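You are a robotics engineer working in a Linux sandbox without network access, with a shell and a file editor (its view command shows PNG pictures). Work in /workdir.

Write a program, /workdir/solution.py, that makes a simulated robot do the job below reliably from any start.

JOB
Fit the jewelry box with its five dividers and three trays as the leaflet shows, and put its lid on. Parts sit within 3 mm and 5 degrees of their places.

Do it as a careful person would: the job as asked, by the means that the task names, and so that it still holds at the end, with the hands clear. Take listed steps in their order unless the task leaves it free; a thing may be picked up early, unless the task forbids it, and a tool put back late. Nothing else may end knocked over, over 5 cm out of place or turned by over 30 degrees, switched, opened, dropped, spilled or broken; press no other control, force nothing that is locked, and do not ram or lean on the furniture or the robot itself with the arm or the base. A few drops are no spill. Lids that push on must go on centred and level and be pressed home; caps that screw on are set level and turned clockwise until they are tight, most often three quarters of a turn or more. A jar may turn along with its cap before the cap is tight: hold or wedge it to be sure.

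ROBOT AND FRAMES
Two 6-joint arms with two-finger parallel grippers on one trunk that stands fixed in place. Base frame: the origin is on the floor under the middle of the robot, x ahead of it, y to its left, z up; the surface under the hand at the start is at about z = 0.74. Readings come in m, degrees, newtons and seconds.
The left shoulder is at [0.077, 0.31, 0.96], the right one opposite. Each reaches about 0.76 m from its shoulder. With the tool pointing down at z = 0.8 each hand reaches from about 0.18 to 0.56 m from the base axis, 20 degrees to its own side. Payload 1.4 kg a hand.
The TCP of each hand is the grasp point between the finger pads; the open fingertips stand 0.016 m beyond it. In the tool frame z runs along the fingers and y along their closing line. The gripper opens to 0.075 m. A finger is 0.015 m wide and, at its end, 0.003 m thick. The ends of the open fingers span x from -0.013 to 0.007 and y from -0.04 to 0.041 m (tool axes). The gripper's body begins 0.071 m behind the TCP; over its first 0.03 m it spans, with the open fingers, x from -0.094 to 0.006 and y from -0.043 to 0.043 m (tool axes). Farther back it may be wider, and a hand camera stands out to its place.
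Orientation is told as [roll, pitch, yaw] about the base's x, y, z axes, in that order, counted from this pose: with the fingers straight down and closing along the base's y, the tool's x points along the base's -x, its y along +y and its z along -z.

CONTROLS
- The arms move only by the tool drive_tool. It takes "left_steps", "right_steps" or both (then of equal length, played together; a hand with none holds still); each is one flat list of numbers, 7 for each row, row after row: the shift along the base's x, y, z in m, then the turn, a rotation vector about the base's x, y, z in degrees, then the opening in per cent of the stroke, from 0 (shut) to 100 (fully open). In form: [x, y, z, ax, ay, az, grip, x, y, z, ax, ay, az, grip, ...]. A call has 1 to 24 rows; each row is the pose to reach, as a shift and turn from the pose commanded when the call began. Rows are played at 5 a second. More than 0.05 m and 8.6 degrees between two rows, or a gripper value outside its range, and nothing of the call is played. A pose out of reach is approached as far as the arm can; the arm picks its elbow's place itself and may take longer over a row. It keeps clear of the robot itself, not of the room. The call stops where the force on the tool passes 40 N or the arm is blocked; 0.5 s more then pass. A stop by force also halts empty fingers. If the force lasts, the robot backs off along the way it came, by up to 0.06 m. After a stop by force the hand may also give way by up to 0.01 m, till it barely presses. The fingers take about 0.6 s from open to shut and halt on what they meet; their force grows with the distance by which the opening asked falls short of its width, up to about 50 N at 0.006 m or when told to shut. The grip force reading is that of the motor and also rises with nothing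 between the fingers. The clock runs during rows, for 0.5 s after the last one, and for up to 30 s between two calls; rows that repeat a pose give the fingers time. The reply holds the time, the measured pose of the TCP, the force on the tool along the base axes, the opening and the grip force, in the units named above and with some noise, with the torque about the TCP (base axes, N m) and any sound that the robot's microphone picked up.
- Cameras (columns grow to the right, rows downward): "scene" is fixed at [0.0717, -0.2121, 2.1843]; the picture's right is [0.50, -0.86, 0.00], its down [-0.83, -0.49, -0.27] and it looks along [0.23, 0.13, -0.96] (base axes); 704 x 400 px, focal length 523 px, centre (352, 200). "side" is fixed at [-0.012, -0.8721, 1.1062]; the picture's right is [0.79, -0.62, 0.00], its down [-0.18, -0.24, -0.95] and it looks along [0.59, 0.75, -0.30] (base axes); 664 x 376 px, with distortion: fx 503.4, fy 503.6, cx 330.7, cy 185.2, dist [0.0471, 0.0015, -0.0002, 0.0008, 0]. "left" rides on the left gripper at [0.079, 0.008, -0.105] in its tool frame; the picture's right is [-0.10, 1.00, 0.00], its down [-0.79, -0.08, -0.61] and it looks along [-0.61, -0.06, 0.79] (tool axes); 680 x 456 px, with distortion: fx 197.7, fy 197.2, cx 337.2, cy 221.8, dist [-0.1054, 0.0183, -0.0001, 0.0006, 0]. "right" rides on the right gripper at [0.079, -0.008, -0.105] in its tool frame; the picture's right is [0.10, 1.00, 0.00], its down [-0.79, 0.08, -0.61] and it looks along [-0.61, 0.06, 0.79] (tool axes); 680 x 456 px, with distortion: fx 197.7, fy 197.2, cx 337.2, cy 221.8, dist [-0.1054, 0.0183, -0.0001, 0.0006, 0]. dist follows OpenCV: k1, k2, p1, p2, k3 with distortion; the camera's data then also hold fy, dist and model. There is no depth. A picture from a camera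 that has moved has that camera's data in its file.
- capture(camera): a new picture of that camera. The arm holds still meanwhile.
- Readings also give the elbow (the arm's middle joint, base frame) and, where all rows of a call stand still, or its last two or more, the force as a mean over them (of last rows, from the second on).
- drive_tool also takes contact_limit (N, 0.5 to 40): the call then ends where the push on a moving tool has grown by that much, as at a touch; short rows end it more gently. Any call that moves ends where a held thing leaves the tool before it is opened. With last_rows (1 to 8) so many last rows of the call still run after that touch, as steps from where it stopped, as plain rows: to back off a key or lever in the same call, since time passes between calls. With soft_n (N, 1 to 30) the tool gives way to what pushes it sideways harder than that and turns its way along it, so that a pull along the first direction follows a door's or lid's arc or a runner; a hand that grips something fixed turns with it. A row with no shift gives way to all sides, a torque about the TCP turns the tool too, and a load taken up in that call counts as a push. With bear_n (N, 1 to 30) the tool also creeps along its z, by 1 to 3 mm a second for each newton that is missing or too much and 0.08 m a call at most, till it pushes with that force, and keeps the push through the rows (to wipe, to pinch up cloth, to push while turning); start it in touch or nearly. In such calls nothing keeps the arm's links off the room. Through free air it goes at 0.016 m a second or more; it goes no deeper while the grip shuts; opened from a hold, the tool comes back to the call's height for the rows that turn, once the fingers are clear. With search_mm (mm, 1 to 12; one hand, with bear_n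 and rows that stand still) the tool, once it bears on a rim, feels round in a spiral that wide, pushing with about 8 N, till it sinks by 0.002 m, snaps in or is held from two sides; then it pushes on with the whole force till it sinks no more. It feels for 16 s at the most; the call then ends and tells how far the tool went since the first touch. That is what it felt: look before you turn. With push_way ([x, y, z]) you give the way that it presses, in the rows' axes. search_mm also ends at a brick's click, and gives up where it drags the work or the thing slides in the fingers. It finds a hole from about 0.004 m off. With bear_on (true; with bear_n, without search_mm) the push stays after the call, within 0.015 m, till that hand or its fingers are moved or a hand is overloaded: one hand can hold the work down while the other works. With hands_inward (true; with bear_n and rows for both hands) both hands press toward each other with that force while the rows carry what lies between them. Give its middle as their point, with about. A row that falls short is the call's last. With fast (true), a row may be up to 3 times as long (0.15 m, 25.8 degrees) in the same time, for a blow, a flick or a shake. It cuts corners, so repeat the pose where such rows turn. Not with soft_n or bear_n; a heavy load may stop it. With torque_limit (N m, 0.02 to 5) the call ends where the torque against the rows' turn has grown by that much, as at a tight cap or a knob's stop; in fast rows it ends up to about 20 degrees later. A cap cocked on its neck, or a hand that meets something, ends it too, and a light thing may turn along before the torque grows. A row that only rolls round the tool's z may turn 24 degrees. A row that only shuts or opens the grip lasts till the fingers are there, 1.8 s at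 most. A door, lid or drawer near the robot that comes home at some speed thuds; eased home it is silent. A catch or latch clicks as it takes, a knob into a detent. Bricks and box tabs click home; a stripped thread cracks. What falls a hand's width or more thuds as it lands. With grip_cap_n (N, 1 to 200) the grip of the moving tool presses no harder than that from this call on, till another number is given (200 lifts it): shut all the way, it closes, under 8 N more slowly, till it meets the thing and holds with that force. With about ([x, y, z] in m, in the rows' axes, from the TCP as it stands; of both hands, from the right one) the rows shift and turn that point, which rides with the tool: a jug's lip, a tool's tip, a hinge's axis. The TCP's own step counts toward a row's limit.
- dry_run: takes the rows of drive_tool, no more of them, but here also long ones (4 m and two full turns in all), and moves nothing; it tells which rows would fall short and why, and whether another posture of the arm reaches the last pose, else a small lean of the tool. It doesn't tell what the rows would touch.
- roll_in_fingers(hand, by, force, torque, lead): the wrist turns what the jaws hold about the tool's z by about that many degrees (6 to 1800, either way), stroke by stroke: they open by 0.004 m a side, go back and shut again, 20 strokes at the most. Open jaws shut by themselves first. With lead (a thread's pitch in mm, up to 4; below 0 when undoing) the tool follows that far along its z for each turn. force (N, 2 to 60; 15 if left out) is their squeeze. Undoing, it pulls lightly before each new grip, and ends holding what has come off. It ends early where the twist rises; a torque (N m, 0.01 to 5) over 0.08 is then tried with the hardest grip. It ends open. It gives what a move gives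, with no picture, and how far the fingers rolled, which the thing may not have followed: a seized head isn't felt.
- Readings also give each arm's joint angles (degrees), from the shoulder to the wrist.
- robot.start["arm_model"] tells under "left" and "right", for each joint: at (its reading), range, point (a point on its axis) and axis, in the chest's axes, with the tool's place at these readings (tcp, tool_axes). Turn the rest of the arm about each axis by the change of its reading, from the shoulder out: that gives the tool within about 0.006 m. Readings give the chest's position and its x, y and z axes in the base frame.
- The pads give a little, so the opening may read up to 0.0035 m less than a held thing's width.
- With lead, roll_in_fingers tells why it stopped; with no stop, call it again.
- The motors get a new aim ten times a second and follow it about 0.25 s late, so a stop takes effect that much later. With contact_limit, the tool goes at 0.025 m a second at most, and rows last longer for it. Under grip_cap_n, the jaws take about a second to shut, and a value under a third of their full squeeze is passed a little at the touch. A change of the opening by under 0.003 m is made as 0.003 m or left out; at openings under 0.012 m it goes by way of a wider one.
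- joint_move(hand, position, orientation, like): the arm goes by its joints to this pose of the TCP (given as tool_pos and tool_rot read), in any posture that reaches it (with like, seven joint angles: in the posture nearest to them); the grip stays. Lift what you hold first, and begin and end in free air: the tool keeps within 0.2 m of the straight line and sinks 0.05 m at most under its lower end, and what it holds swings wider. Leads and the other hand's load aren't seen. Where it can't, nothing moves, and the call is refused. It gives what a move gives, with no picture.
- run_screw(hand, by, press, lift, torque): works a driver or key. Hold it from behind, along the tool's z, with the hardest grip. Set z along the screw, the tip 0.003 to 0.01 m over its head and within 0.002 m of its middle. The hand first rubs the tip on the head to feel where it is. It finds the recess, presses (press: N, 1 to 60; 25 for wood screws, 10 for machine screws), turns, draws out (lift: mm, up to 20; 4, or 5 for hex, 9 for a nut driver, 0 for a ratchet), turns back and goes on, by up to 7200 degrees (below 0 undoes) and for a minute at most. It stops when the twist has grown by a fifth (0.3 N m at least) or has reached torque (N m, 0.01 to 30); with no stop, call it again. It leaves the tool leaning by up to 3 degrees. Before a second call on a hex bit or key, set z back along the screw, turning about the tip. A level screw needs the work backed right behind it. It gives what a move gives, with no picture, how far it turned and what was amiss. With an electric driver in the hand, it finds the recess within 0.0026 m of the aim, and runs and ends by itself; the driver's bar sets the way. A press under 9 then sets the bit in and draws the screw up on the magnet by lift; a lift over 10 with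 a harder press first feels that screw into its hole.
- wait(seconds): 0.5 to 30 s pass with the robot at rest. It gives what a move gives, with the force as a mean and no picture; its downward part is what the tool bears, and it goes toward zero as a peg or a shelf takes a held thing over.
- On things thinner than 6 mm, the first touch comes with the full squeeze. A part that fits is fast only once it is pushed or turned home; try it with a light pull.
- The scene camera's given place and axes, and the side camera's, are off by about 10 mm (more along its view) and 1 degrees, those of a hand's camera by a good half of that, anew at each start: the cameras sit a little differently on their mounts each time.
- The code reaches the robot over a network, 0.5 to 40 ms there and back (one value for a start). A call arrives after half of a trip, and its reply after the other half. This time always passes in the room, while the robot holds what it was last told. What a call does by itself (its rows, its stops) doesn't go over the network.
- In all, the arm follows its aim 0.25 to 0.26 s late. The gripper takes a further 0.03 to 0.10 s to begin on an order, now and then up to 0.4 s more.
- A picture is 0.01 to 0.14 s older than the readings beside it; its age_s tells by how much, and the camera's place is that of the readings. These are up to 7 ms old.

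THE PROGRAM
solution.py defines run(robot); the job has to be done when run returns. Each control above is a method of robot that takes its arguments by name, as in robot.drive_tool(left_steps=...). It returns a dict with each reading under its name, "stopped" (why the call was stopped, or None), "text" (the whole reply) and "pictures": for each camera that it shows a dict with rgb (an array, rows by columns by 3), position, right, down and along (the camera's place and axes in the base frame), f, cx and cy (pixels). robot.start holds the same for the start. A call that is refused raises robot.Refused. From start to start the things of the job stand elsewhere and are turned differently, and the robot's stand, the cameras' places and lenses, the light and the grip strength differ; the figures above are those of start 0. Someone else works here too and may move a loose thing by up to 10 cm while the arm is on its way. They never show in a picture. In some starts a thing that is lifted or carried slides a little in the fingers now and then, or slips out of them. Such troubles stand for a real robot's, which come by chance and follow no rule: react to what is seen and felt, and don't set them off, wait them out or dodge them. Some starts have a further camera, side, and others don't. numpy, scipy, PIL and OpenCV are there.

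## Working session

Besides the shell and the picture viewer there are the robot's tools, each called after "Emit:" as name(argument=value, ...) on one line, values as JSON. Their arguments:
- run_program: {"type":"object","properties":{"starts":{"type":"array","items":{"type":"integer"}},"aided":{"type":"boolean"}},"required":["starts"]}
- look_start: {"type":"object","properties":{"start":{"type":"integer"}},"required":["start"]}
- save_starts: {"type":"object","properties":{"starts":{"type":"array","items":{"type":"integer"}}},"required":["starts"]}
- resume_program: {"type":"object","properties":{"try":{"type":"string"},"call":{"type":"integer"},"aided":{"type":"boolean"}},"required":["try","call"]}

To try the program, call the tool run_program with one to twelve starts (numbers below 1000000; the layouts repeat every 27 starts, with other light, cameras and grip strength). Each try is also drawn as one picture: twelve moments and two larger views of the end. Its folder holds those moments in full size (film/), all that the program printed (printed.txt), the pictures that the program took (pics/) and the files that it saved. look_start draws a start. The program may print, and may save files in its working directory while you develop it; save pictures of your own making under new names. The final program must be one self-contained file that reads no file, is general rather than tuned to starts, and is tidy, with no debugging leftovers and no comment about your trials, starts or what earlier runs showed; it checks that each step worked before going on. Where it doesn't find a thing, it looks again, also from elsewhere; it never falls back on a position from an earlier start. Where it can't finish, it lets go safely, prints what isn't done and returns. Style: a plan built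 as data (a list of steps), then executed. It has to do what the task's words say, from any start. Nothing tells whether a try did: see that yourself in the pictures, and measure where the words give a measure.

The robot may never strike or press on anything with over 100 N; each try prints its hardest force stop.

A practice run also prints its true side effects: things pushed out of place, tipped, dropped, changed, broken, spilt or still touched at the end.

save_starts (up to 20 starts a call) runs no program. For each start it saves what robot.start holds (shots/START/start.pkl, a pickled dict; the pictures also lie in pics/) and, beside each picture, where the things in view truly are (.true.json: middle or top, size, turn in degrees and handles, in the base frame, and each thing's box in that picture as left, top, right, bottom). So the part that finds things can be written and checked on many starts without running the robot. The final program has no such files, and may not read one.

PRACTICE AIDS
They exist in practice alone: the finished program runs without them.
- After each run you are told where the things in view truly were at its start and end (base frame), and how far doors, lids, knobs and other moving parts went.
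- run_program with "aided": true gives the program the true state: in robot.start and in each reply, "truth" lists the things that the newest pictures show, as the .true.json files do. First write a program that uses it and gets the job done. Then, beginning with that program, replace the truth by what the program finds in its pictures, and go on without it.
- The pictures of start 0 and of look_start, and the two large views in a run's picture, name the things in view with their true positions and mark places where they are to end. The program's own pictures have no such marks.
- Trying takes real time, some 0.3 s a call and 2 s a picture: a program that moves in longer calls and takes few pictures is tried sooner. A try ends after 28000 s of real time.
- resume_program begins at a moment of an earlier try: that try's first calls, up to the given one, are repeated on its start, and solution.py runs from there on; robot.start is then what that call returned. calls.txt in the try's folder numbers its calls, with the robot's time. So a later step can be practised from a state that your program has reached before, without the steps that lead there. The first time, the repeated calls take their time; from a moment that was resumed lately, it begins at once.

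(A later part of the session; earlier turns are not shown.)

```bash
cd /workdir && cat src/a_geometry.py src/b_shapes.py src/c_vision.py
```

```text
"""Fit a jewelry box with its dividers and trays and put its lid on.

The scene camera finds the things roughly. Their edges in the hand cameras then
give their poses, which one Kalman filter keeps together with the errors of both
hands. Lengths are in metres, except in the tables of shapes and grips (mm).
"""
import functools
import itertools
from dataclasses import dataclass, replace

import cv2
import numpy as np
from scipy.spatial.transform import Rotation

MM, DEG = 1e-3, np.pi / 180
TABLE = 0.74
SIDE = {"left": 1, "right": -1}
UP = np.array([0, 0, 1.0])
DIVIDERS, TRAYS, BOARDS = ("long", "short"), ("red", "green", "blue"), ("rack", "board")


# ---------------------------------------------------------------- geometry

def rot(vector):
    return Rotation.from_rotvec(vector).as_matrix()


def pose(p=(0, 0, 0), R=np.eye(3)):
    T = np.eye(4)
    T[:3, :3], T[:3, 3] = R, p
    return T


def shift(x=0.0, y=0.0, z=0.0):
    return pose((x, y, z))


def turn(axis, degrees):
    i, j = {"x": (1, 2), "y": (2, 0), "z": (0, 1)}[axis]
    T = np.eye(4)
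    T[i, i] = T[j, j] = np.cos(degrees * DEG)
    T[j, i] = np.sin(degrees * DEG)
    T[i, j] = -T[j, i]
    return T


def flat(x, y, z, yaw):
    return shift(x, y, z) @ turn("z", yaw)


def yaw_of(T):
    return np.arctan2(T[1, 0], T[0, 0]) / DEG


def inv(T):
    return pose(-T[:3, :3].T @ T[:3, 3], T[:3, :3].T)


def apply(T, points):
    return points @ T[:3, :3].T + T[:3, 3]


def as_pose(step):
    return pose(step[:3], rot(step[3:]))


def as_step(T):
    return np.r_[T[:3, 3], Rotation.from_matrix(T[:3, :3]).as_rotvec()]


def between(A, B):
    """Shift and rotation vector from pose A to pose B, in the axes that both are given in."""
    return as_step(pose(B[:3, 3] - A[:3, 3], B[:3, :3] @ A[:3, :3].T))


def moved(T, step):
    return pose(T[:3, 3] + step[:3], rot(step[3:]) @ T[:3, :3])


def carry_over(X):
    """The matrix that turns a small step about the axes of the pose X into one about the axes that X is given in."""
    R = X[:3, :3]
    return np.block([[R, np.cross(X[:3, 3], R.T).T], [0 * R, R]])


def spread(*values):
    """Standard deviations of a pose from three values in mm and three in degrees."""
    return np.array(values) * np.repeat([MM, DEG], 3)


def unit(vectors):
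    return vectors / (np.linalg.norm(vectors, axis=-1, keepdims=True) + 1e-12)


DOWN = turn("y", 180)


# ---------------------------------------------------------------- kinematics

UPPER_ARM, FOREARM, WRIST = 0.264, np.array([-0.06, 0, 0.245]), 0.074
TOOL = np.array([0.044, 0, 0.1663])
JOINT_RANGE = np.array([[-145, -85, 5, -85, 5, -115], [170, 115, 172, 85, 175, 115]])


def joints_for(hand, T):
    """Joint angles for a tool pose, and the margin (degrees) to the nearest limit of reach."""
    side = SIDE[hand]
    wrist = T[:3, 3] - T[:3, :3] @ TOOL - [0.06, 0.3 * side, 0.96]
    azimuth = np.arctan2(wrist[1], wrist[0])
    R = turn("z", -azimuth / DEG)[:3, :3] @ T[:3, :3]
    pitch = np.arctan2(R[0, 2], R[2, 2]) % (2 * np.pi)
    out = np.hypot(*wrist[:2]) - 0.02 - WRIST * np.sin(pitch)
    up = wrist[2] - WRIST * np.cos(pitch)
    fore = np.linalg.norm(FOREARM)
    cosine = (out ** 2 + up ** 2 - UPPER_ARM ** 2 - fore ** 2) / (2 * UPPER_ARM * fore)
    bend = np.arccos(np.clip(cosine, -1, 1))
    shoulder = np.arctan2(out, up) - np.arctan2(fore * np.sin(bend), UPPER_ARM + fore * np.cos(bend))
    elbow = bend + np.arctan2(-FOREARM[0], FOREARM[2])
    q = np.array([-side * azimuth, shoulder, elbow, pitch - shoulder - elbow,
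                  np.pi / 2 + side * np.arcsin(np.clip(R[1, 2], -1, 1)),
                  -side * np.arctan2(R[1, 0], R[1, 1])]) / DEG
    return q, min((q - JOINT_RANGE[0]).min(), (JOINT_RANGE[1] - q).min(), (0.985 - cosine) * 120)


def tool_at(hand, q):
    side = SIDE[hand]
    T = shift(0.06, 0.3 * side, 0.96) @ turn("z", -side * q[0]) @ shift(x=0.02)
    T = T @ turn("y", q[1]) @ shift(z=UPPER_ARM) @ turn("y", q[2]) @ pose(FOREARM)
    T = T @ turn("y", q[3]) @ shift(z=WRIST)
    return T @ turn("x", -side * (q[4] - 90)) @ turn("z", -side * q[5]) @ pose(TOOL)


def within_limits(hand, T):
    """The pose T, or one near it that keeps all joints inside their ranges."""
    return tool_at(hand, joints_for(hand, T)[0].clip(JOINT_RANGE[0] + 0.5, JOINT_RANGE[1] - 0.5))


# ---------------------------------------------------------------- shapes

# Colour of upward and of upright faces against the table: lightness, warmth, greenness (logarithms).
PAINTS = {
    "table": ((0, 0, 0), (0, 0, 0)),
    "board": ((-0.25, -0.55, 0), (-1.0, -0.4, 0)),
    "walnut": ((-1.0, 1.1, -0.25), (-2.2, 1.2, -0.3)),
    "bottom": ((-1.9, 1.1, -0.25), (-2.2, 1.2, -0.3)),
    "maple": ((0.95, 0.3, -0.05), (-0.2, 0.5, -0.05)),
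    "cherry": ((0.0, 1.7, -0.2), (-1.3, 1.9, -0.3)),
    "red": ((-1.5, 2.0, -1.2), (-1.3, 1.9, -0.3)),
    "green": ((-1.3, -0.35, 0.8), (-1.3, 1.9, -0.3)),
    "blue": ((-1.2, -1.9, -0.5), (-1.3, 1.9, -0.3)),
    "robot": ((-2.5, 0, 0), (-2.5, 0, 0)),
}
PAINT = {name: index for index, name in enumerate(PAINTS)}
COLOURS = np.array(list(PAINTS.values()), float)


class Shape:
    """A union of blocks, each given as (x range, y range, z range, paint)."""

    def __init__(self, blocks):
        corners = np.sort([block[:3] for block in blocks], axis=2) * MM
        self.lo, self.hi = corners[..., 0], corners[..., 1]
        self.paint = np.array([PAINT[block[3]] for block in blocks])
        self.bounds = np.array([self.lo.min(0), self.hi.max(0)])
        self.corners = np.array(list(itertools.product(*self.bounds.T)))

    def depth(self, points):
        """How deep each point lies in each block (negative outside)."""
        return np.minimum(points[..., None, :] - self.lo, self.hi - points[..., None, :]).min(-1)

    def outline(self, step):
        """Points on the blocks' edges and the axis along which each edge runs."""
        found = []
        for lo, hi in zip(self.lo, self.hi):
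            for axis in range(3):
                count = max(1, round((hi[axis] - lo[axis]) / step))
                ranges = list(zip(lo, hi))
                ranges[axis] = lo[axis] + (np.arange(count) + 0.5) / count * (hi[axis] - lo[axis])
                found += [(*point, axis) for point in itertools.product(*ranges)]
        found = np.array(found)
        return found[:, :3], found[:, 3].astype(int)

    def with_edges(self, step, radii=0):
        """Keep samples of the edges that can show, where the surface bends; a radius rounds a block's outer ones."""
        points, axes = self.outline(step * MM)
        u, v = np.eye(3)[(axes + 1) % 3], np.eye(3)[(axes + 2) % 3]
        quarters = np.array([a * u + b * v for a in (-1, 1) for b in (-1, 1)])
        filled = (self.depth(points + 1e-5 * quarters) > 0).any(-1)
        outward = -(quarters * filled[..., None]).sum(0) * (filled.sum(0) == 1)[:, None]
        bends = filled.sum(0) % 2 == 1
        self.points, self.along, self.outward = points[bends], np.eye(3)[axes[bends]], outward[bends]
        self.radii = np.broadcast_to(radii, len(self.lo))[self.depth(self.points).argmax(1)] * MM
        return self

    def rounded(self, which, across):
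        """Where edge samples seem to lie for an eye that sees them with the given ways across."""
        parts = self.outward[which] * across
        total, contour = parts.sum(1), abs(parts.sum(1)) > abs(parts).max(1)
        inset = self.radii[which] * np.where(contour, total - np.sign(total), 0.3 * total)
        return self.points[which] - inset[:, None] * across

    def cast(self, T, eye, rays):
        """Range, paint and uprightness of the face that each ray meets first."""
        origin, way = apply(inv(T), eye), (rays @ T[:3, :3])[:, None] + 1e-12
        a, b = (self.lo - origin) / way, (self.hi - origin) / way
        entry = np.minimum(a, b)
        near, far = entry.max(2), np.maximum(a, b).min(2)
        near = np.where((near < far) & (near > 0), near, np.inf)
        each, block = np.arange(len(rays)), near.argmin(1)
        return near[each, block], self.paint[block], abs(T[2, entry[each, block].argmax(1)]) < 0.7


def both(half):
    return -half, half


def spans(half, gaps, width):
    """The stretches from -half to half that the gaps leave."""
    ends = [-half] + [gap + side * width / 2 for gap in gaps for side in (-1, 1)] + [half]
    return list(zip(ends[::2], ends[1::2]))


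SHORT_GROOVES, LONG_GROOVES = (-45, 0, 45), (-20.5, 20.5)
BOX_FLOOR, BOX_RIM, DIVIDER_HEIGHT, TRAY_HEIGHT = 8, 62, 27.6, 18
SLOT = 7.1


def box_shape():
    wall = (BOX_FLOOR, BOX_RIM)
    blocks = [(both(100), both(70), (0, BOX_FLOOR), "bottom")]
    for s in (-1, 1):
        blocks += [((92.1 * s, 100 * s), both(70), wall, "walnut"), (both(92.1), (62.1 * s, 70 * s), wall, "walnut")]
        blocks += [(x, (59.1 * s, 62.1 * s), wall, "walnut") for x in spans(89.1, SHORT_GROOVES, SLOT)]
        blocks += [((89.1 * s, 92.1 * s), y, wall, "walnut") for y in spans(62.1, LONG_GROOVES, SLOT)]
    return Shape(blocks).with_edges(3, 0.4)


def divider_shape(length, slots, back, teeth):
    blocks = [(both(length / 2), both(3), back, "maple")]
    return Shape(blocks + [(x, both(3), teeth, "maple") for x in spans(length / 2, slots, SLOT)]).with_edges(2, 0.4)


def tray_shape(lining):
    wall = (3.3, TRAY_HEIGHT)
    blocks = [(both(29), both(58), (0, 3.3), lining), (both(25), both(3), wall, "cherry")]
    for s in (-1, 1):
        blocks += [((25 * s, 29 * s), both(58), wall, "cherry"), (both(25), (54 * s, 58 * s), wall, "cherry")]
    return Shape(blocks).with_edges(2, 0.6)


def lid_shape():
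    return Shape([(both(88), both(58), (0, 5), "maple"), (both(100), both(70), (5, 12.8), "maple"),
                  (both(30), both(7), (12.9, 34), "walnut")]).with_edges(3, (0, 1, 4.6))


BOARD = both(140), both(160), (0, 9), "board"
RACK_SLOTS = {"short": (-120, -72, -24), "long": (24, 72)}


def rack_shape():
    posts = [((x - 5.7, x + 5.7), (y + 4.3 * s, y + 11.6 * s), (9, 18.5), "maple")
             for x in both(34.5) for slots in RACK_SLOTS.values() for y in slots for s in (-1, 1)]
    return Shape([BOARD] + posts).with_edges(5, 0.4)


def gripper_shape(width, with_camera=True):
    """A close hull of the fingers, the gripper's body and its camera, in the tool frame."""
    blocks = [((-95, 8), both(47), (-101, -59), "robot"), ((-80, -8), both(40), (-280, -101), "robot")]
    blocks += [((-8, 102), both(24), (-150, -92), "robot")] * with_camera
    for s in (-1, 1):
        inner = s * width / MM / 2
        for back, thick, z in ((-9, 3.5, (10, 16.5)), (-18, 5.3, (0, 10)), (-30, 7.7, (-13, 0)),
                               (-46, 16, (-33, -13)), (-65, 26, (-59, -33))):
            blocks.append(((back, 6), (inner, inner + s * thick), z, "robot"))
    return Shape(blocks)


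@functools.cache
def gripper_points(width):
    return gripper_shape(width).outline(12 * MM)[0]


# A finger's outline as its camera sees it: corners (y from the pad's face) and the way out of the finger.
FINGER_OUTLINE = (
    ([(5.3, 2.2, 15.9), (5.6, 3.3, 11.3), (5.8, 7.5, -13), (6, 15.8, -33), (5.8, 24.3, -53)], (0, 1, 0)),
    ([(0, 0.2, 14.4), (-6.2, 0.2, 13.7), (-18, 0.2, 0.3), (-32, 1.1, -15.6), (-43, 1.5, -30)], (-1, 0, 1)),
    ([(4.5, 0.2, 15.8), (4.5, 1.2, 15.6)], (0.3, 0, 1)),
)


# ---------------------------------------------------------------- what is known

class Frame:
    """A pose, given in that of a parent frame or in the base frame."""

    def __init__(self, local=np.eye(4), parent=None):
        self.local, self.parent = local, parent

    @property
    def T(self):
        return self.parent.T @ self.local if self.parent else self.local

    def chain(self):
        return [self] + (self.parent.chain() if self.parent else [])


class Belief:
    """The joint uncertainty of frames, each about its own axes."""

    def __init__(self):
        self.slots, self.P = {}, np.zeros((0, 0))

    def reset(self, frame, sigma):
        if frame not in self.slots:
            self.slots[frame] = slice(len(self.P), len(self.P) + 6)
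            self.P = np.pad(self.P, (0, 6))
        self.P[self.slots[frame]] = self.P[:, self.slots[frame]] = 0
        self.loosen(frame, sigma)

    def put(self, frame, T, parent, sigma):
        frame.local, frame.parent = inv(parent.T) @ T if parent else T, parent
        self.reset(frame, sigma)

    def loosen(self, frame, sigma, about=None):
        """Add doubt about the frame's own axes, or about those of another pose."""
        root = np.diag(sigma) if about is None else carry_over(inv(frame.T) @ about) * sigma
        self.P[self.slots[frame], self.slots[frame]] += root @ root.T

    def lever(self, frame, seen_from):
        """How the errors of all frames move one frame as seen from another."""
        A = np.zeros((6, len(self.P)))
        for sign, chain in ((1, frame.chain()), (-1, seen_from.chain())):
            for link in filter(self.slots.get, chain):
                A[:, self.slots[link]] += sign * carry_over(inv(frame.T) @ link.T)
        return A

    def doubt(self, frame, seen_from):
        A = self.lever(frame, seen_from)
        return A @ self.P @ A.T + np.diag(spread(0.2, 0.2, 0.2, 0.15, 0.15, 0.15) ** 2)

    def learn(self, frame, seen_from, seen, information):
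        """Take in the best estimate of one frame's pose in another, and the information behind it."""
        A, S = self.lever(frame, seen_from), self.doubt(frame, seen_from)
        own, before = A @ self.P @ A.T + 1e-12 * np.eye(6), inv(seen_from.T) @ frame.T
        goal = before @ as_pose(own @ np.linalg.solve(S, as_step(inv(before) @ seen)))
        for _ in range(3):
            rest = as_step(inv(frame.T) @ seen_from.T @ goal)
            change = self.P @ A.T @ np.linalg.solve(own, rest)
            for link, slot in self.slots.items():
                link.local = link.local @ as_pose(change[slot])
        self.P -= self.P @ A.T @ np.linalg.solve(information @ S + np.eye(6), information) @ A @ self.P
        self.P = (self.P + self.P.T) / 2


# ---------------------------------------------------------------- pictures

FEATURES = np.array([[1 / 3, 1 / 3, 1 / 3], [1, 0, -1], [-0.5, 1, -0.5]], np.float32)
FEATURE_WEIGHTS = np.array([1, 1.3, 1.3], np.float32)
DARK = 0.004
HIGHLIGHTS = 0.35   # how much the cameras compress bright tones
RANDOM = np.random.default_rng(0)


def sample(image, pixels, mode=cv2.INTER_LINEAR):
    pixels = np.ascontiguousarray(pixels, np.float32)
    return cv2.remap(image, pixels, None, mode, borderMode=cv2.BORDER_REPLICATE)


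class View:
    """A picture with its lens, the frame of its camera and the pixels that no gripper covers."""

    def __init__(self, picture, camera):
        self.camera, self.height, self.width = camera, *picture["rgb"].shape[:2]
        self.focal = np.array([picture["f"], picture.get("fy", picture["f"])])
        self.centre = np.array([picture["cx"], picture["cy"]]) - 0.5
        self.dist = picture.get("dist", np.zeros(5))
        light = (picture["rgb"].astype(np.float32) / 255) ** 2.2
        self.features = np.log(cv2.GaussianBlur(light, (0, 0), 0.6) + DARK) @ FEATURES.T
        self.light = cv2.GaussianBlur(light / (1 - HIGHLIGHTS * light), (0, 0), 0.6)
        self.free = np.zeros((self.height, self.width), np.uint8)
        self.free[4:-4, 4:-4] = 1
        smooth = cv2.GaussianBlur(self.features * FEATURE_WEIGHTS, (0, 0), 1.0)
        slopes = np.dstack([cv2.Sobel(smooth, cv2.CV_32F, *d) / 8 for d in ((1, 0), (0, 1))])
        self.slopes = slopes / (np.linalg.norm(slopes, axis=2, keepdims=True) + 0.08)

    def pixels(self, points):
        """Where points of the camera's frame show."""
        depth = np.maximum(points[..., 2], 1e-3)
        x, y = points[..., 0] / depth, points[..., 1] / depth
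        k1, k2, p1, p2, k3 = self.dist
        r = np.minimum(x * x + y * y, 9)
        gain = 1 + r * (k1 + r * (k2 + r * k3))
        bent = [x * gain + 2 * p1 * x * y + p2 * (r + 2 * x * x), y * gain + p1 * (r + 2 * y * y) + 2 * p2 * x * y]
        return np.stack(bent, -1) * self.focal + self.centre

    def shows(self, pixels):
        column, row = np.moveaxis(np.clip(np.rint(pixels), 0, [self.width - 1, self.height - 1]).astype(int), -1, 0)
        return self.free[row, column] > 0

    def cover(self, shape, M):
        """Mark the pixels behind a shape whose pose in the camera's frame is M."""
        mask = np.zeros_like(self.free)
        for lo, hi in zip(shape.lo, shape.hi):
            points = apply(M, np.array(list(itertools.product(*np.linspace(lo, hi, 4).T))))
            pixels = self.pixels(points[points[:, 2] > 0.01])
            if len(pixels) > 2:
                cv2.fillConvexPoly(mask, cv2.convexHull(np.rint(pixels).astype(np.int32)), 1)
        self.free[cv2.dilate(mask, np.ones((5, 5))) > 0] = 0

    def motion(self, M, points):
        """The pixels of a body's points, and how they move with the six freedoms of its pose M."""
        pixels = self.pixels(apply(M, points))
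        slide = np.stack([self.pixels(apply(M, points + 1e-5 * axis)) - pixels for axis in np.eye(3)], -1) / 1e-5
        return pixels, np.concatenate([slide, np.cross(points[:, None], slide)], -1)


@dataclass
class Edges:
    """Edge samples of a body, with the step of colour that is expected along each one's way across."""
    points: np.ndarray
    along: np.ndarray
    across: np.ndarray
    contrast: np.ndarray
    plainness: np.ndarray   # how surely each one shows; faint ones vanish in shadows

    def pick(self, which):
        return Edges(*(part[which] for part in vars(self).values()))

    def project(self, view, M):
        pixels, motion = view.motion(M, self.points)
        along, across = (np.einsum("nij,nj->ni", motion[..., :3], way) for way in (self.along, self.across))
        normals = unit(along[:, ::-1] * [-1, 1])
        return pixels, normals * np.sign((normals * across).sum(1))[:, None], motion


def visible_edges(view, camera, shape, T, bodies):
    """The edges of a shape that stand clear in a view of the bodies, a list of (shape, pose), from a camera pose."""
    eye, points = camera[:3, 3], apply(T, shape.points)
    sight = unit(points - eye)
    keep = view.shows(view.pixels(apply(inv(camera), points))) & (sight @ camera[:3, 2] > 0.35)
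    keep &= abs((sight * (shape.along @ T[:3, :3].T)).sum(1)) < 0.96
    keep = np.flatnonzero(keep)
    sight, distance = sight[keep], np.linalg.norm(points[keep] - eye, axis=1)
    across = unit(np.cross(sight, shape.along[keep] @ T[:3, :3].T))
    rays = (sight + np.multiply.outer([-2.2, -0.02, 0.02, 2.2], across) / view.focal[0]).reshape(-1, 3)
    reach = np.where(rays[:, 2] < -1e-3, (TABLE - 1e-3 - eye[2]) / np.minimum(rays[:, 2], -1e-3), np.inf)
    paint, upright = np.zeros((2, len(rays)), int)
    for body, pose_of_body in bodies:
        hit = body.cast(pose_of_body, eye, rays)
        nearer = hit[0] < reach
        reach[nearer], paint[nearer], upright[nearer] = (part[nearer] for part in hit)
    reach, paint, colour = reach.reshape(4, -1), paint.reshape(4, -1), COLOURS[paint, upright].reshape(4, -1, 3)
    contrast = (colour[2] - colour[1]) * FEATURE_WEIGHTS
    clear = (abs(reach[1:3].min(0) - distance) < 1.5 * MM) & (paint != PAINT["robot"]).all(0)
    clear &= np.linalg.norm(contrast, axis=1) > 0.5
    clear &= np.linalg.norm(colour[[0, 3]] - colour[[1, 2]], axis=2).max(0) < 0.5
    overhead = points[keep] + np.multiply.outer([0.008, 0.02, 0.032], UP)[:, None]
    for body, pose_of_body in bodies:
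        if body is not shape:   # a crease shows by the light from above, so not under a roof
            clear &= (paint[1] != paint[2]) | (body.depth(apply(inv(pose_of_body), overhead)).max((0, 2)) < -2 * MM)
    across = across @ T[:3, :3]
    plainness = np.minimum((contrast ** 2).sum(1) / 4, 1)
    return Edges(shape.rounded(keep, across), shape.along[keep], across, unit(contrast), plainness).pick(clear)


def guesses(view, edges, M, doubt, count=4):
    """A few unlike poses around M at which the picture's slopes agree with the edges."""
    edges = edges.pick(RANDOM.permutation(len(edges.points))[:130])
    pixels, normals, motion = edges.project(view, M)
    pattern = (normals[:, :, None] * edges.contrast[:, None]).reshape(-1, 6).astype(np.float32)
    root = np.linalg.cholesky(doubt)
    motion = motion.reshape(-1, 6) @ root
    sizes, ways = np.linalg.svd(motion / len(pixels) ** 0.5, full_matrices=False)[1:]
    slopes = (view.slopes * view.free[..., None]).reshape(-1, 6)
    trials = RANDOM.normal(0, 1.3, (int(np.clip(60 * np.prod(np.maximum(sizes / 1.3, 1)), 200, 12000)), 6))
    for blur in (2.5, 1.5, 0.8, 0):
        spots = np.rint(pixels + (trials @ ways @ motion.T).reshape(len(trials), -1, 2)).astype(int)
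        index = spots[..., 1].clip(0, view.height - 1) * view.width + spots[..., 0].clip(0, view.width - 1)
        scores = np.einsum("tnc,nc->t", slopes[index], pattern) / len(pixels) - 0.004 * (trials ** 2).sum(1)
        best, trials = [], trials[np.argsort(-scores)]
        while len(trials) and len(best) < (24 if blur else count):
            best.append(trials[0])
            trials = trials[np.linalg.norm((trials - trials[0]) * sizes, axis=1) > 2.5]
        noise = RANDOM.normal(0, 1, (60, len(best), 6)) * np.minimum(0.6 * blur / (sizes + 1e-9), 0.7)
        trials = np.concatenate([best, (best + noise).reshape(-1, 6)])
    return [M @ as_pose(root @ ways.T @ trial) for trial in best]


def edge_offsets(view, edges, pixels, normals, reach):
    """For each sample the distance along its normal to the likeliest edge, and a weight for it."""
    steps = np.arange(-reach - 1, reach + 1.1, 0.5)
    line = pixels[:, None] + steps[:, None] * normals[:, None]
    aside = (normals[:, ::-1] * [-0.8, 0.8])[:, None]
    light = sum(sample(view.light, line + k * aside, cv2.INTER_CUBIC) for k in (-1, 0, 1)).clip(0) / 3 + DARK
    mix = ((edges.contrast * FEATURE_WEIGHTS) @ FEATURES)[:, None]
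    strength = ((np.log(light[:, 2:]) - np.log(light[:, :-2])) * mix).sum(2)[:, 1:-1]
    light = light ** 0.78    # a blurred step is most nearly even in this measure
    slope = ((light[:, 2:] - light[:, :-2]) / light.mean(1, keepdims=True) * mix).sum(2)
    before, here, after, steps = slope[:, :-2], slope[:, 1:-1], slope[:, 2:], steps[2:-2]
    peaks = (here >= before) & (here > after) & (strength > 0.06)
    score = peaks * np.sqrt(abs(strength)) * np.exp(-0.5 * (steps / (0.6 * reach)) ** 2)
    at = np.arange(len(pixels)), score.argmax(1)
    bend = np.minimum(before[at] - 2 * here[at] + after[at], -1e-9)
    offsets = steps[at[1]] + np.clip(0.25 * (before[at] - after[at]) / bend, -0.5, 0.5)
    return offsets, peaks[at] * np.minimum(strength[at] / 0.25, 1) * view.shows(pixels)


def adjust(M, expected, doubt, rows, misses, weights):
    """One step of least squares on a pose; gives the pose and the information in the measurements."""
    information, prior = rows.T @ (rows * weights[:, None]), np.linalg.inv(doubt)
    pull = rows.T @ (weights * misses) - prior @ as_step(inv(expected) @ M)
    return M @ as_pose(np.linalg.solve(information + prior, pull)), information


@dataclass
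class Fit:
    M: np.ndarray
    information: np.ndarray
    agreement: float
    surprise: float

    def merit(self):
        return self.agreement - 0.004 * self.surprise


def refine(view, edges, M, expected, doubt):
    for reach in (3.5, 3, 2.5, 2, 2, 1.5, 1.5):
        pixels, normals, motion = edges.project(view, M)
        offsets, weights = edge_offsets(view, edges, pixels, normals, reach)
        rows = np.einsum("ni,nij->nj", normals, motion)
        weights = weights / (1 + (offsets / (0.33 * reach)) ** 2) / max(1, len(offsets) / 100)
        M, information = adjust(M, expected, doubt, rows, offsets, weights)
    away = as_step(inv(expected) @ M)
    found = (weights > 0) & (abs(offsets) < 0.8)
    # Glare can make dark wood lighter than its background; its hue stays.
    offsets, weights = edge_offsets(view, replace(edges, contrast=edges.contrast * [-1, 1, 1]), pixels, normals, 1.5)
    found |= (weights > 0.7) & (abs(offsets) < 0.8) & (abs(edges.contrast[:, 0]) < 0.7)
    shown = max(edges.plainness @ view.shows(pixels), 0.7 * edges.plainness.sum())
    return Fit(M, information, edges.plainness @ found / shown, away @ np.linalg.solve(doubt, away))


def fit_edges(view, edges, expected, doubt, around=None):
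    """The best fit of edges to a view, sought in the whole range of doubt or closer around a pose."""
    starts = guesses(view, edges, expected, doubt) if around is None else [around] + guesses(view, edges, around, doubt / 9)
    return max((refine(view, edges, M, expected, doubt) for M in starts), key=Fit.merit)


def finger_edges(width):
    points, along, across = [], [], []
    for (corners, outward), side in itertools.product(FINGER_OUTLINE, (-1, 1)):
        corners = (np.array(corners) * MM + [0, width / 2, 0]) * [1, side, 1]
        for a, b in zip(corners, corners[1:]):
            count = max(1, int(np.linalg.norm(b - a) / (2.5 * MM)))
            points += [a + (b - a) * (k + 0.5) / count for k in range(count)]
            along += [unit(b - a)] * count
            across += [np.multiply(outward, [1, side, 1])] * count
    return Edges(*map(np.array, (points, along, across, [(1.0, 0, 0)] * len(points))), np.ones(len(points)))


def camera_pose(picture):
    axes = np.array([picture["right"], picture["down"], picture["along"]], float).T
    return pose(picture["position"], Rotation.from_matrix(axes).as_matrix())


def camera_mount(picture, told, width):
    """The told pose of a hand's camera in its tool frame, corrected by where the open fingers show."""
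    root = carry_over(told) * spread(5, 5, 5, 0.2, 0.2, 0.2)
    fit = fit_edges(View(picture, None), finger_edges(width), inv(told), root @ root.T)
    return inv(fit.M), fit.agreement
```

```bash
cd /workdir && cat src/d_spot.py src/e_arm.py
```

```text
# ---------------------------------------------------------------- finding things from afar

CELL = 2.5 * MM
WORKSPACE = np.array([[0.17, -0.74], [0.86, 0.74]])

# How surfaces look from above against the table: least and greatest lightness, warmth and greenness.
LOOKS = {
    "dark wood": ((-4, 0.4, -0.6), (-0.4, 1.9, 0.05)),
    "pale wood": ((0.38, -0.15, -0.35), (2.2, 0.9, 0.2)),
    "lath": ((-0.4, -0.45, -0.35), (2.2, 0.9, 0.2)),    # also has to be narrow, and lighter than what lies beside it
    "red wood": ((-1.5, 0.6, -1.2), (0.8, 2.6, 0.5)),
    "red": ((-3, 1.0, -2.5), (-0.4, 3.5, -0.65)),
    "green": ((-3, -1.0, 0.4), (-0.3, 0.6, 2.5)),
    "blue": ((-3, -3.5, -1.6), (-0.3, -1.05, -0.2)),
    "board": ((-1.5, -1.1, -0.2), (0.6, -0.26, 0.22)),
    "table": ((-1.5, -0.22, -0.2), (0.6, 0.2, 0.2)),
    "wood": ((-4, 0.35, -2.5), (1.5, 3.5, 0.5)),
}


def patch(length, width, x=0, y=0):
    return x, y, length, width


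BOARD_RIM = [("board", 1, patch(280, 320), patch(230, 270)), ("table", -1, patch(280, 320), patch(230, 270)),
             ("board", -1, patch(320, 360), patch(282, 322))]

# For each kind of thing the height at which its pattern is drawn, and its parts: (look, weight, patch, hole in it).
PATTERNS = {
    "box": (0.035, [("dark wood", 0.5, patch(204, 144), patch(180, 120)), ("wood", 0.5, patch(180, 120), None),
                    ("dark wood", -0.9, patch(250, 190), patch(208, 148))]),
    "lid": (0.020, [("pale wood", 0.7, patch(196, 136), patch(80, 40)), ("dark wood", 0.3, patch(50, 12), None),
                    ("pale wood", -0.7, patch(230, 170), patch(208, 148)), ("pale wood", -0.3, patch(50, 12), None)]),
    "board": (0.009, BOARD_RIM),
    "rack": (0.009, BOARD_RIM + [("lath", 0.5, patch(12, 170, x), None) for x in both(34.5)]),
    **{colour: (0.014, [(colour, 0.4, patch(44, 44, 0, 28), None), (colour, 0.4, patch(44, 44, 0, -28), None),
                        ("red wood", 0.2, patch(60, 118), patch(50, 108)),
                        (colour, -0.8, patch(84, 142), patch(62, 120))])
       for colour in TRAYS},
    **{kind: (0.034, [("lath", 0.35, patch(length, 6), None), ("pale wood", 0.15, patch(length, 6), None),
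                      ("lath", 0.5, patch(length - 4, 6), patch(0.7 * length, 8)),
                      ("lath", -0.7, patch(length, 48), patch(length, 32)),
                      ("lath", -0.6, patch(length + 56, 8), patch(length + 8, 8)),
                      ("pale wood", -0.7, patch(length, 110), patch(length, 32))])
       for kind, length in (("long", 182), ("short", 122))},
}
ENOUGH = {"board": 0.2, "rack": 0.3, "lid": 0.48}


def plan_view(view, height, region=WORKSPACE):
    """The picture's features laid onto a level plane, and where the picture shows that plane."""
    x, y = np.meshgrid(*(np.arange(a, b, CELL) for a, b in region.T), indexing="ij")
    points = apply(inv(view.camera.T), np.dstack([x, y, np.full_like(x, TABLE + height)]))
    pixels = view.pixels(points)
    return sample(view.features, pixels), view.shows(pixels) & (unit(points)[..., 2] > 0.35)


def table_colour(view):
    features, shown = plan_view(view, 0, np.array([[0.2, -0.55], [0.7, 0.55]]))
    return np.median(features[shown], axis=0)


def likeness(features, look):
    low, high = np.array(LOOKS[look], np.float32)
    alike = (np.minimum(features - low, high - features) / np.float32([0.5, 0.4, 0.25]) + 0.5).clip(0, 1).prod(-1)
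    if look == "lath":
        disc = cv2.getStructuringElement(cv2.MORPH_ELLIPSE, (15, 15))
        alike *= (2 * cv2.morphologyEx(features[..., 0], cv2.MORPH_TOPHAT, disc) - 0.4).clip(0, 1)
    return alike


def stencil(area, hole, yaw, half):
    x, y = np.mgrid[-half:half + 1, -half:half + 1] * CELL / MM
    cos, sin = np.cos(yaw * DEG), np.sin(yaw * DEG)
    u, v = x * cos + y * sin, y * cos - x * sin

    def inside(cx, cy, length, width):
        return (np.minimum(length / 2 - abs(u - cx), width / 2 - abs(v - cy)) * MM / CELL + 0.5).clip(0, 1)
    mask = inside(*area) * (1 - inside(*hole) if hole else 1)
    return (mask / mask.sum()).astype(np.float32)


def spot(view, white, pattern, region=WORKSPACE, count=10):
    """The best matches of a pattern in a view: (score, level pose at the pattern's height)."""
    height, parts = pattern
    features, shown = plan_view(view, height, region)
    maps = {look: likeness(features - white, look) * shown.astype(np.float32) for look, *_ in parts}
    half = int(max(np.hypot(area[2], area[3]) for _, _, area, _ in parts) / 2 * MM / CELL) + 1
    yaws = np.arange(0, 180, 4.0)
    scores = np.array([sum(cv2.filter2D(maps[look], -1, sum(weight * stencil(area, hole, yaw, half)
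                                                            for name, weight, area, hole in parts if name == look),
                                        borderType=cv2.BORDER_CONSTANT) for look in maps) for yaw in yaws])
    found, best = [], scores.max(0)
    for _ in range(count):
        i, j = np.unravel_index(best.argmax(), best.shape)
        k = scores[:, i, j].argmax()
        a, b, c = scores[[k - 1, k, (k + 1) % len(yaws)], i, j]
        yaw = yaws[k] + 2 * (a - c) / min(a - 2 * b + c, -1e-9)
        found.append((b, flat(*(region[0] + np.array([i, j]) * CELL), TABLE + height, yaw)))
        taken = stencil(patch(2 * parts[0][2][2], 2 * max(parts[0][2][3], 24)), None, yaw, 2 * half)
        mark = np.zeros_like(best)
        mark[i, j] = 1
        best[cv2.filter2D(mark, -1, taken / taken.max(), borderType=cv2.BORDER_CONSTANT) > 0.5] = -1
    return found


# ---------------------------------------------------------------- the arms

STROKE = 0.075
STEERING = np.array([0.35] * 5 + [0.7])     # the share of a miss that one step makes up; more makes soft joints hunt
ARMS_APART = 0.055
GRIPPER_BALLS = MM * np.array([(-44, 0, -190, 45), (-44, 0, -130, 50), (-50, 0, -85, 62), (-5, 0, -85, 50),
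                               (40, 0, -120, 30), (82, 0, -112, 32), (-15, 0, -40, 42), (-3, 0, 0, 22)])


class Trouble(Exception):
    """A step did not work out."""


def arm_balls(hand, T):
    """Balls (x, y, z, radius) that enclose an arm whose tool is at T."""
    q = joints_for(hand, T)[0]
    shoulder = shift(0.06, 0.3 * SIDE[hand], 0.96) @ turn("z", -SIDE[hand] * q[0]) @ shift(x=0.02) @ turn("y", q[1])
    forearm = shoulder @ shift(z=UPPER_ARM) @ turn("y", q[2])
    centres = apply(forearm, np.linspace([-0.03, 0, 0], FOREARM, 6))
    return np.r_[np.c_[centres, np.full(6, 0.05)], np.c_[apply(T, GRIPPER_BALLS[:, :3]), GRIPPER_BALLS[:, 3]]]


def ball_gap(a, b):
    return (np.linalg.norm(a[:, None, :3] - b[:, :3], axis=2) - a[:, None, 3] - b[:, 3]).min()


def trunk_gap(T):
    """How far a gripper at T keeps ahead of the robot's trunk, or above it."""
    x, _, z = apply(T, GRIPPER_BALLS[:, :3]).T - GRIPPER_BALLS[:, 3]
    return np.maximum(x - 0.15, z - 0.93).min()


def line(A, B, step):
    """Poses on the straight way from A to B."""
    way = between(A, B)
    count = int(max(np.linalg.norm(way[:3]) / step, np.linalg.norm(way[3:]) / (4 * DEG))) + 1
    return [moved(A, way * k / count) for k in range(1, count + 1)]


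class Arm:
    """One arm. Poses are true ones; `read` and `aim` are those of its motors."""

    def __init__(self, robot, hand, belief):
        self.robot, self.hand, self.belief = robot, hand, belief
        self.read = self.aim = self.reading(robot.start)
        self.width = self.opening = robot.start[f"{hand}_gripper_width"]
        self.error = Frame(pose(self.read[:3, 3]))
        self.tool = Frame(pose(R=self.read[:3, :3]), self.error)
        self.camera = Frame(parent=self.tool)
        self.forces = [np.zeros(3)]     # the readings of force since the last glide through free air
        self.held = self.grasp = self.view = self.white = None
        belief.reset(self.error, spread(5, 5, 3, 2.2, 2.2, 3))

    def reading(self, reply):
        R = Rotation.from_euler("xyz", reply[f"{self.hand}_tool_rot"], degrees=True).as_matrix()
        return pose(reply[f"{self.hand}_tool_pos"], R @ DOWN[:3, :3])

    def follow(self, read):
        """Take in a new reading of the pose; its error changes with the way that the arm has gone."""
        step = between(self.read, read)
        way = np.linalg.norm(step[:3]) / 0.2 + np.linalg.norm(step[3:]) / (80 * DEG)
        self.belief.loosen(self.error, spread(2.8, 2.8, 2, 0.7, 0.7, 0.5) * np.sqrt(min(way, 2.5) + 0.005))
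        self.error.local = pose(self.error.local[:3, 3] + step[:3], self.error.local[:3, :3])
        self.read, self.tool.local = read, pose(R=read[:3, :3])

    def as_read(self, T):
        return pose(T[:3, 3] - self.error.local[:3, 3] + self.read[:3, 3], self.error.local[:3, :3].T @ T[:3, :3])

    def margin(self, *poses):
        """How far the worst of some poses is from the limits of reach, in degrees."""
        return min(min(joints_for(self.hand, T)[1], trunk_gap(T) / MM) for T in map(self.as_read, poses))

    def outward(self, T):
        """The level way from the shoulder to a pose."""
        return unit((T[:3, 3] - [0.06, 0.3 * SIDE[self.hand], 0]) * [1, 1, 0])

    def balls(self, T):
        return arm_balls(self.hand, self.as_read(T))

    def lowest(self, T):
        """The height of the lowest point of the gripper and of what it holds, with the tool at T."""
        points = np.array([(0, -self.width / 2, 0.017), (0, self.width / 2, 0.017), (0.1, 0, -0.092)])
        if self.held:
            points = np.r_[points, apply(self.held.local, self.held.shape.corners)]
        return apply(T, points)[:, 2].min()

    def lag(self):
        return self.aim[:3, 3] - self.read[:3, 3]

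    def play(self, aims, **options):
        """Drive through poses of the motors."""
        for first in range(0, len(aims), 24):
            part = aims[first:first + 24]
            rows = [[*between(self.aim, T) / np.repeat([1, DEG], 3), 100 * min(self.opening / STROKE, 1)] for T in part]
            reply = self.robot.drive_tool(**{f"{self.hand}_steps": [float(v) for v in np.ravel(rows)]}, **options)
            self.follow(self.reading(reply))
            self.aim, self.width = part[-1], reply[f"{self.hand}_gripper_width"]
            self.forces.append(np.array(reply[f"{self.hand}_force"]))
            if reply["stopped"] or "out of reach" in reply["text"]:
                self.aim = self.read
                raise Trouble(f"the {self.hand} arm stopped: {reply['stopped'] or 'out of reach'}")

    def set_opening(self, opening, **options):
        self.opening = opening
        self.play([self.aim] * 3, **options)

    def sweep(self, T, floor):
        """Poses of the motors on the way to T by the joints, kept as high as its ends or as a floor."""
        start, end = (joints_for(self.hand, P)[0] for P in (self.aim, self.as_read(T)))
        fine = [tool_at(self.hand, q) for q in np.linspace(start, end, 12)]
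        steps = np.array([between(a, b) for a, b in zip(fine, fine[1:])]).reshape(-1, 2, 3)
        rows = 11 * (np.linalg.norm(steps, axis=2) / [0.04, 0.13]).max()
        times = np.linspace(0, 1, int((1.9 if self.held else 1.35) * rows) + 3)[1:]
        times = times - 0.3 * np.sin(2 * np.pi * times) / (2 * np.pi)
        poses = [tool_at(self.hand, start + t * (end - start)) for t in times]
        floor = min(floor, self.lowest(self.aim), self.lowest(poses[-1]))
        return [within_limits(self.hand, shift(z=max(0, floor - self.lowest(P))) @ P) for P in poses]

    def glide(self, T, step=0.008):
        """Go straight to T through free air."""
        self.play(line(self.aim, self.as_read(T), step))
        del self.forces[:-1]

    def draw(self, way, step):
        """Shift the aim, keeping the corrections that it holds."""
        self.play(line(self.aim, pose(way) @ self.aim, step))

    def carry(self, A, B, step):
        """Move the aim as from pose A to pose B, keeping the corrections that it holds."""
        self.play(line(self.aim, moved(self.aim, between(A, B)), step))

    def push(self, way):
        """How hard the tool pushes along a way, beyond what it read in free air."""
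        return (np.median(self.forces[:5], axis=0) - self.forces[-1]) @ way

    def lower(self, T, way=-UP, step=1.5 * MM, limit=3.0, patience=0):
        """Feed the tool along a way till it is level with T, steering toward T; False if it is held up first.

        Joints that keep moving one way follow small corrections best, so the feed is steady. Once the
        tool pushes with the limit, it only steers, for as many steps as its patience lasts.
        """
        for _ in range(60):
            miss = between(self.tool.T, T)
            ahead, excess = miss[:3] @ way, self.push(way) - limit
            patience -= excess > 0
            if ahead < 0.5 * MM or patience < 0:
                break
            miss[:3] -= ahead * way
            feed = min(step, max(ahead, 1.5 * MM)) if excess <= 0 else -min(excess, 3) * 0.3 * MM
            self.play([moved(self.aim, STEERING * miss + np.r_[feed * way, 0, 0, 0])])
        return ahead < 0.5 * MM

    def wiggle(self, size, turns=2):
        """Let the aim circle round where it is, rocking a little."""
        phases = np.linspace(0, 2 * np.pi * turns, 10 * turns + 1)[1:]
        sizes = size * np.minimum(1, np.minimum(phases, phases[-1] - phases) / 1.8)
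        self.play([moved(self.aim, s * np.array([np.cos(a), np.sin(a), 0, 0, 0, 7 * np.sin(1.5 * a)]))
                   for a, s in zip(phases, sizes)])
```

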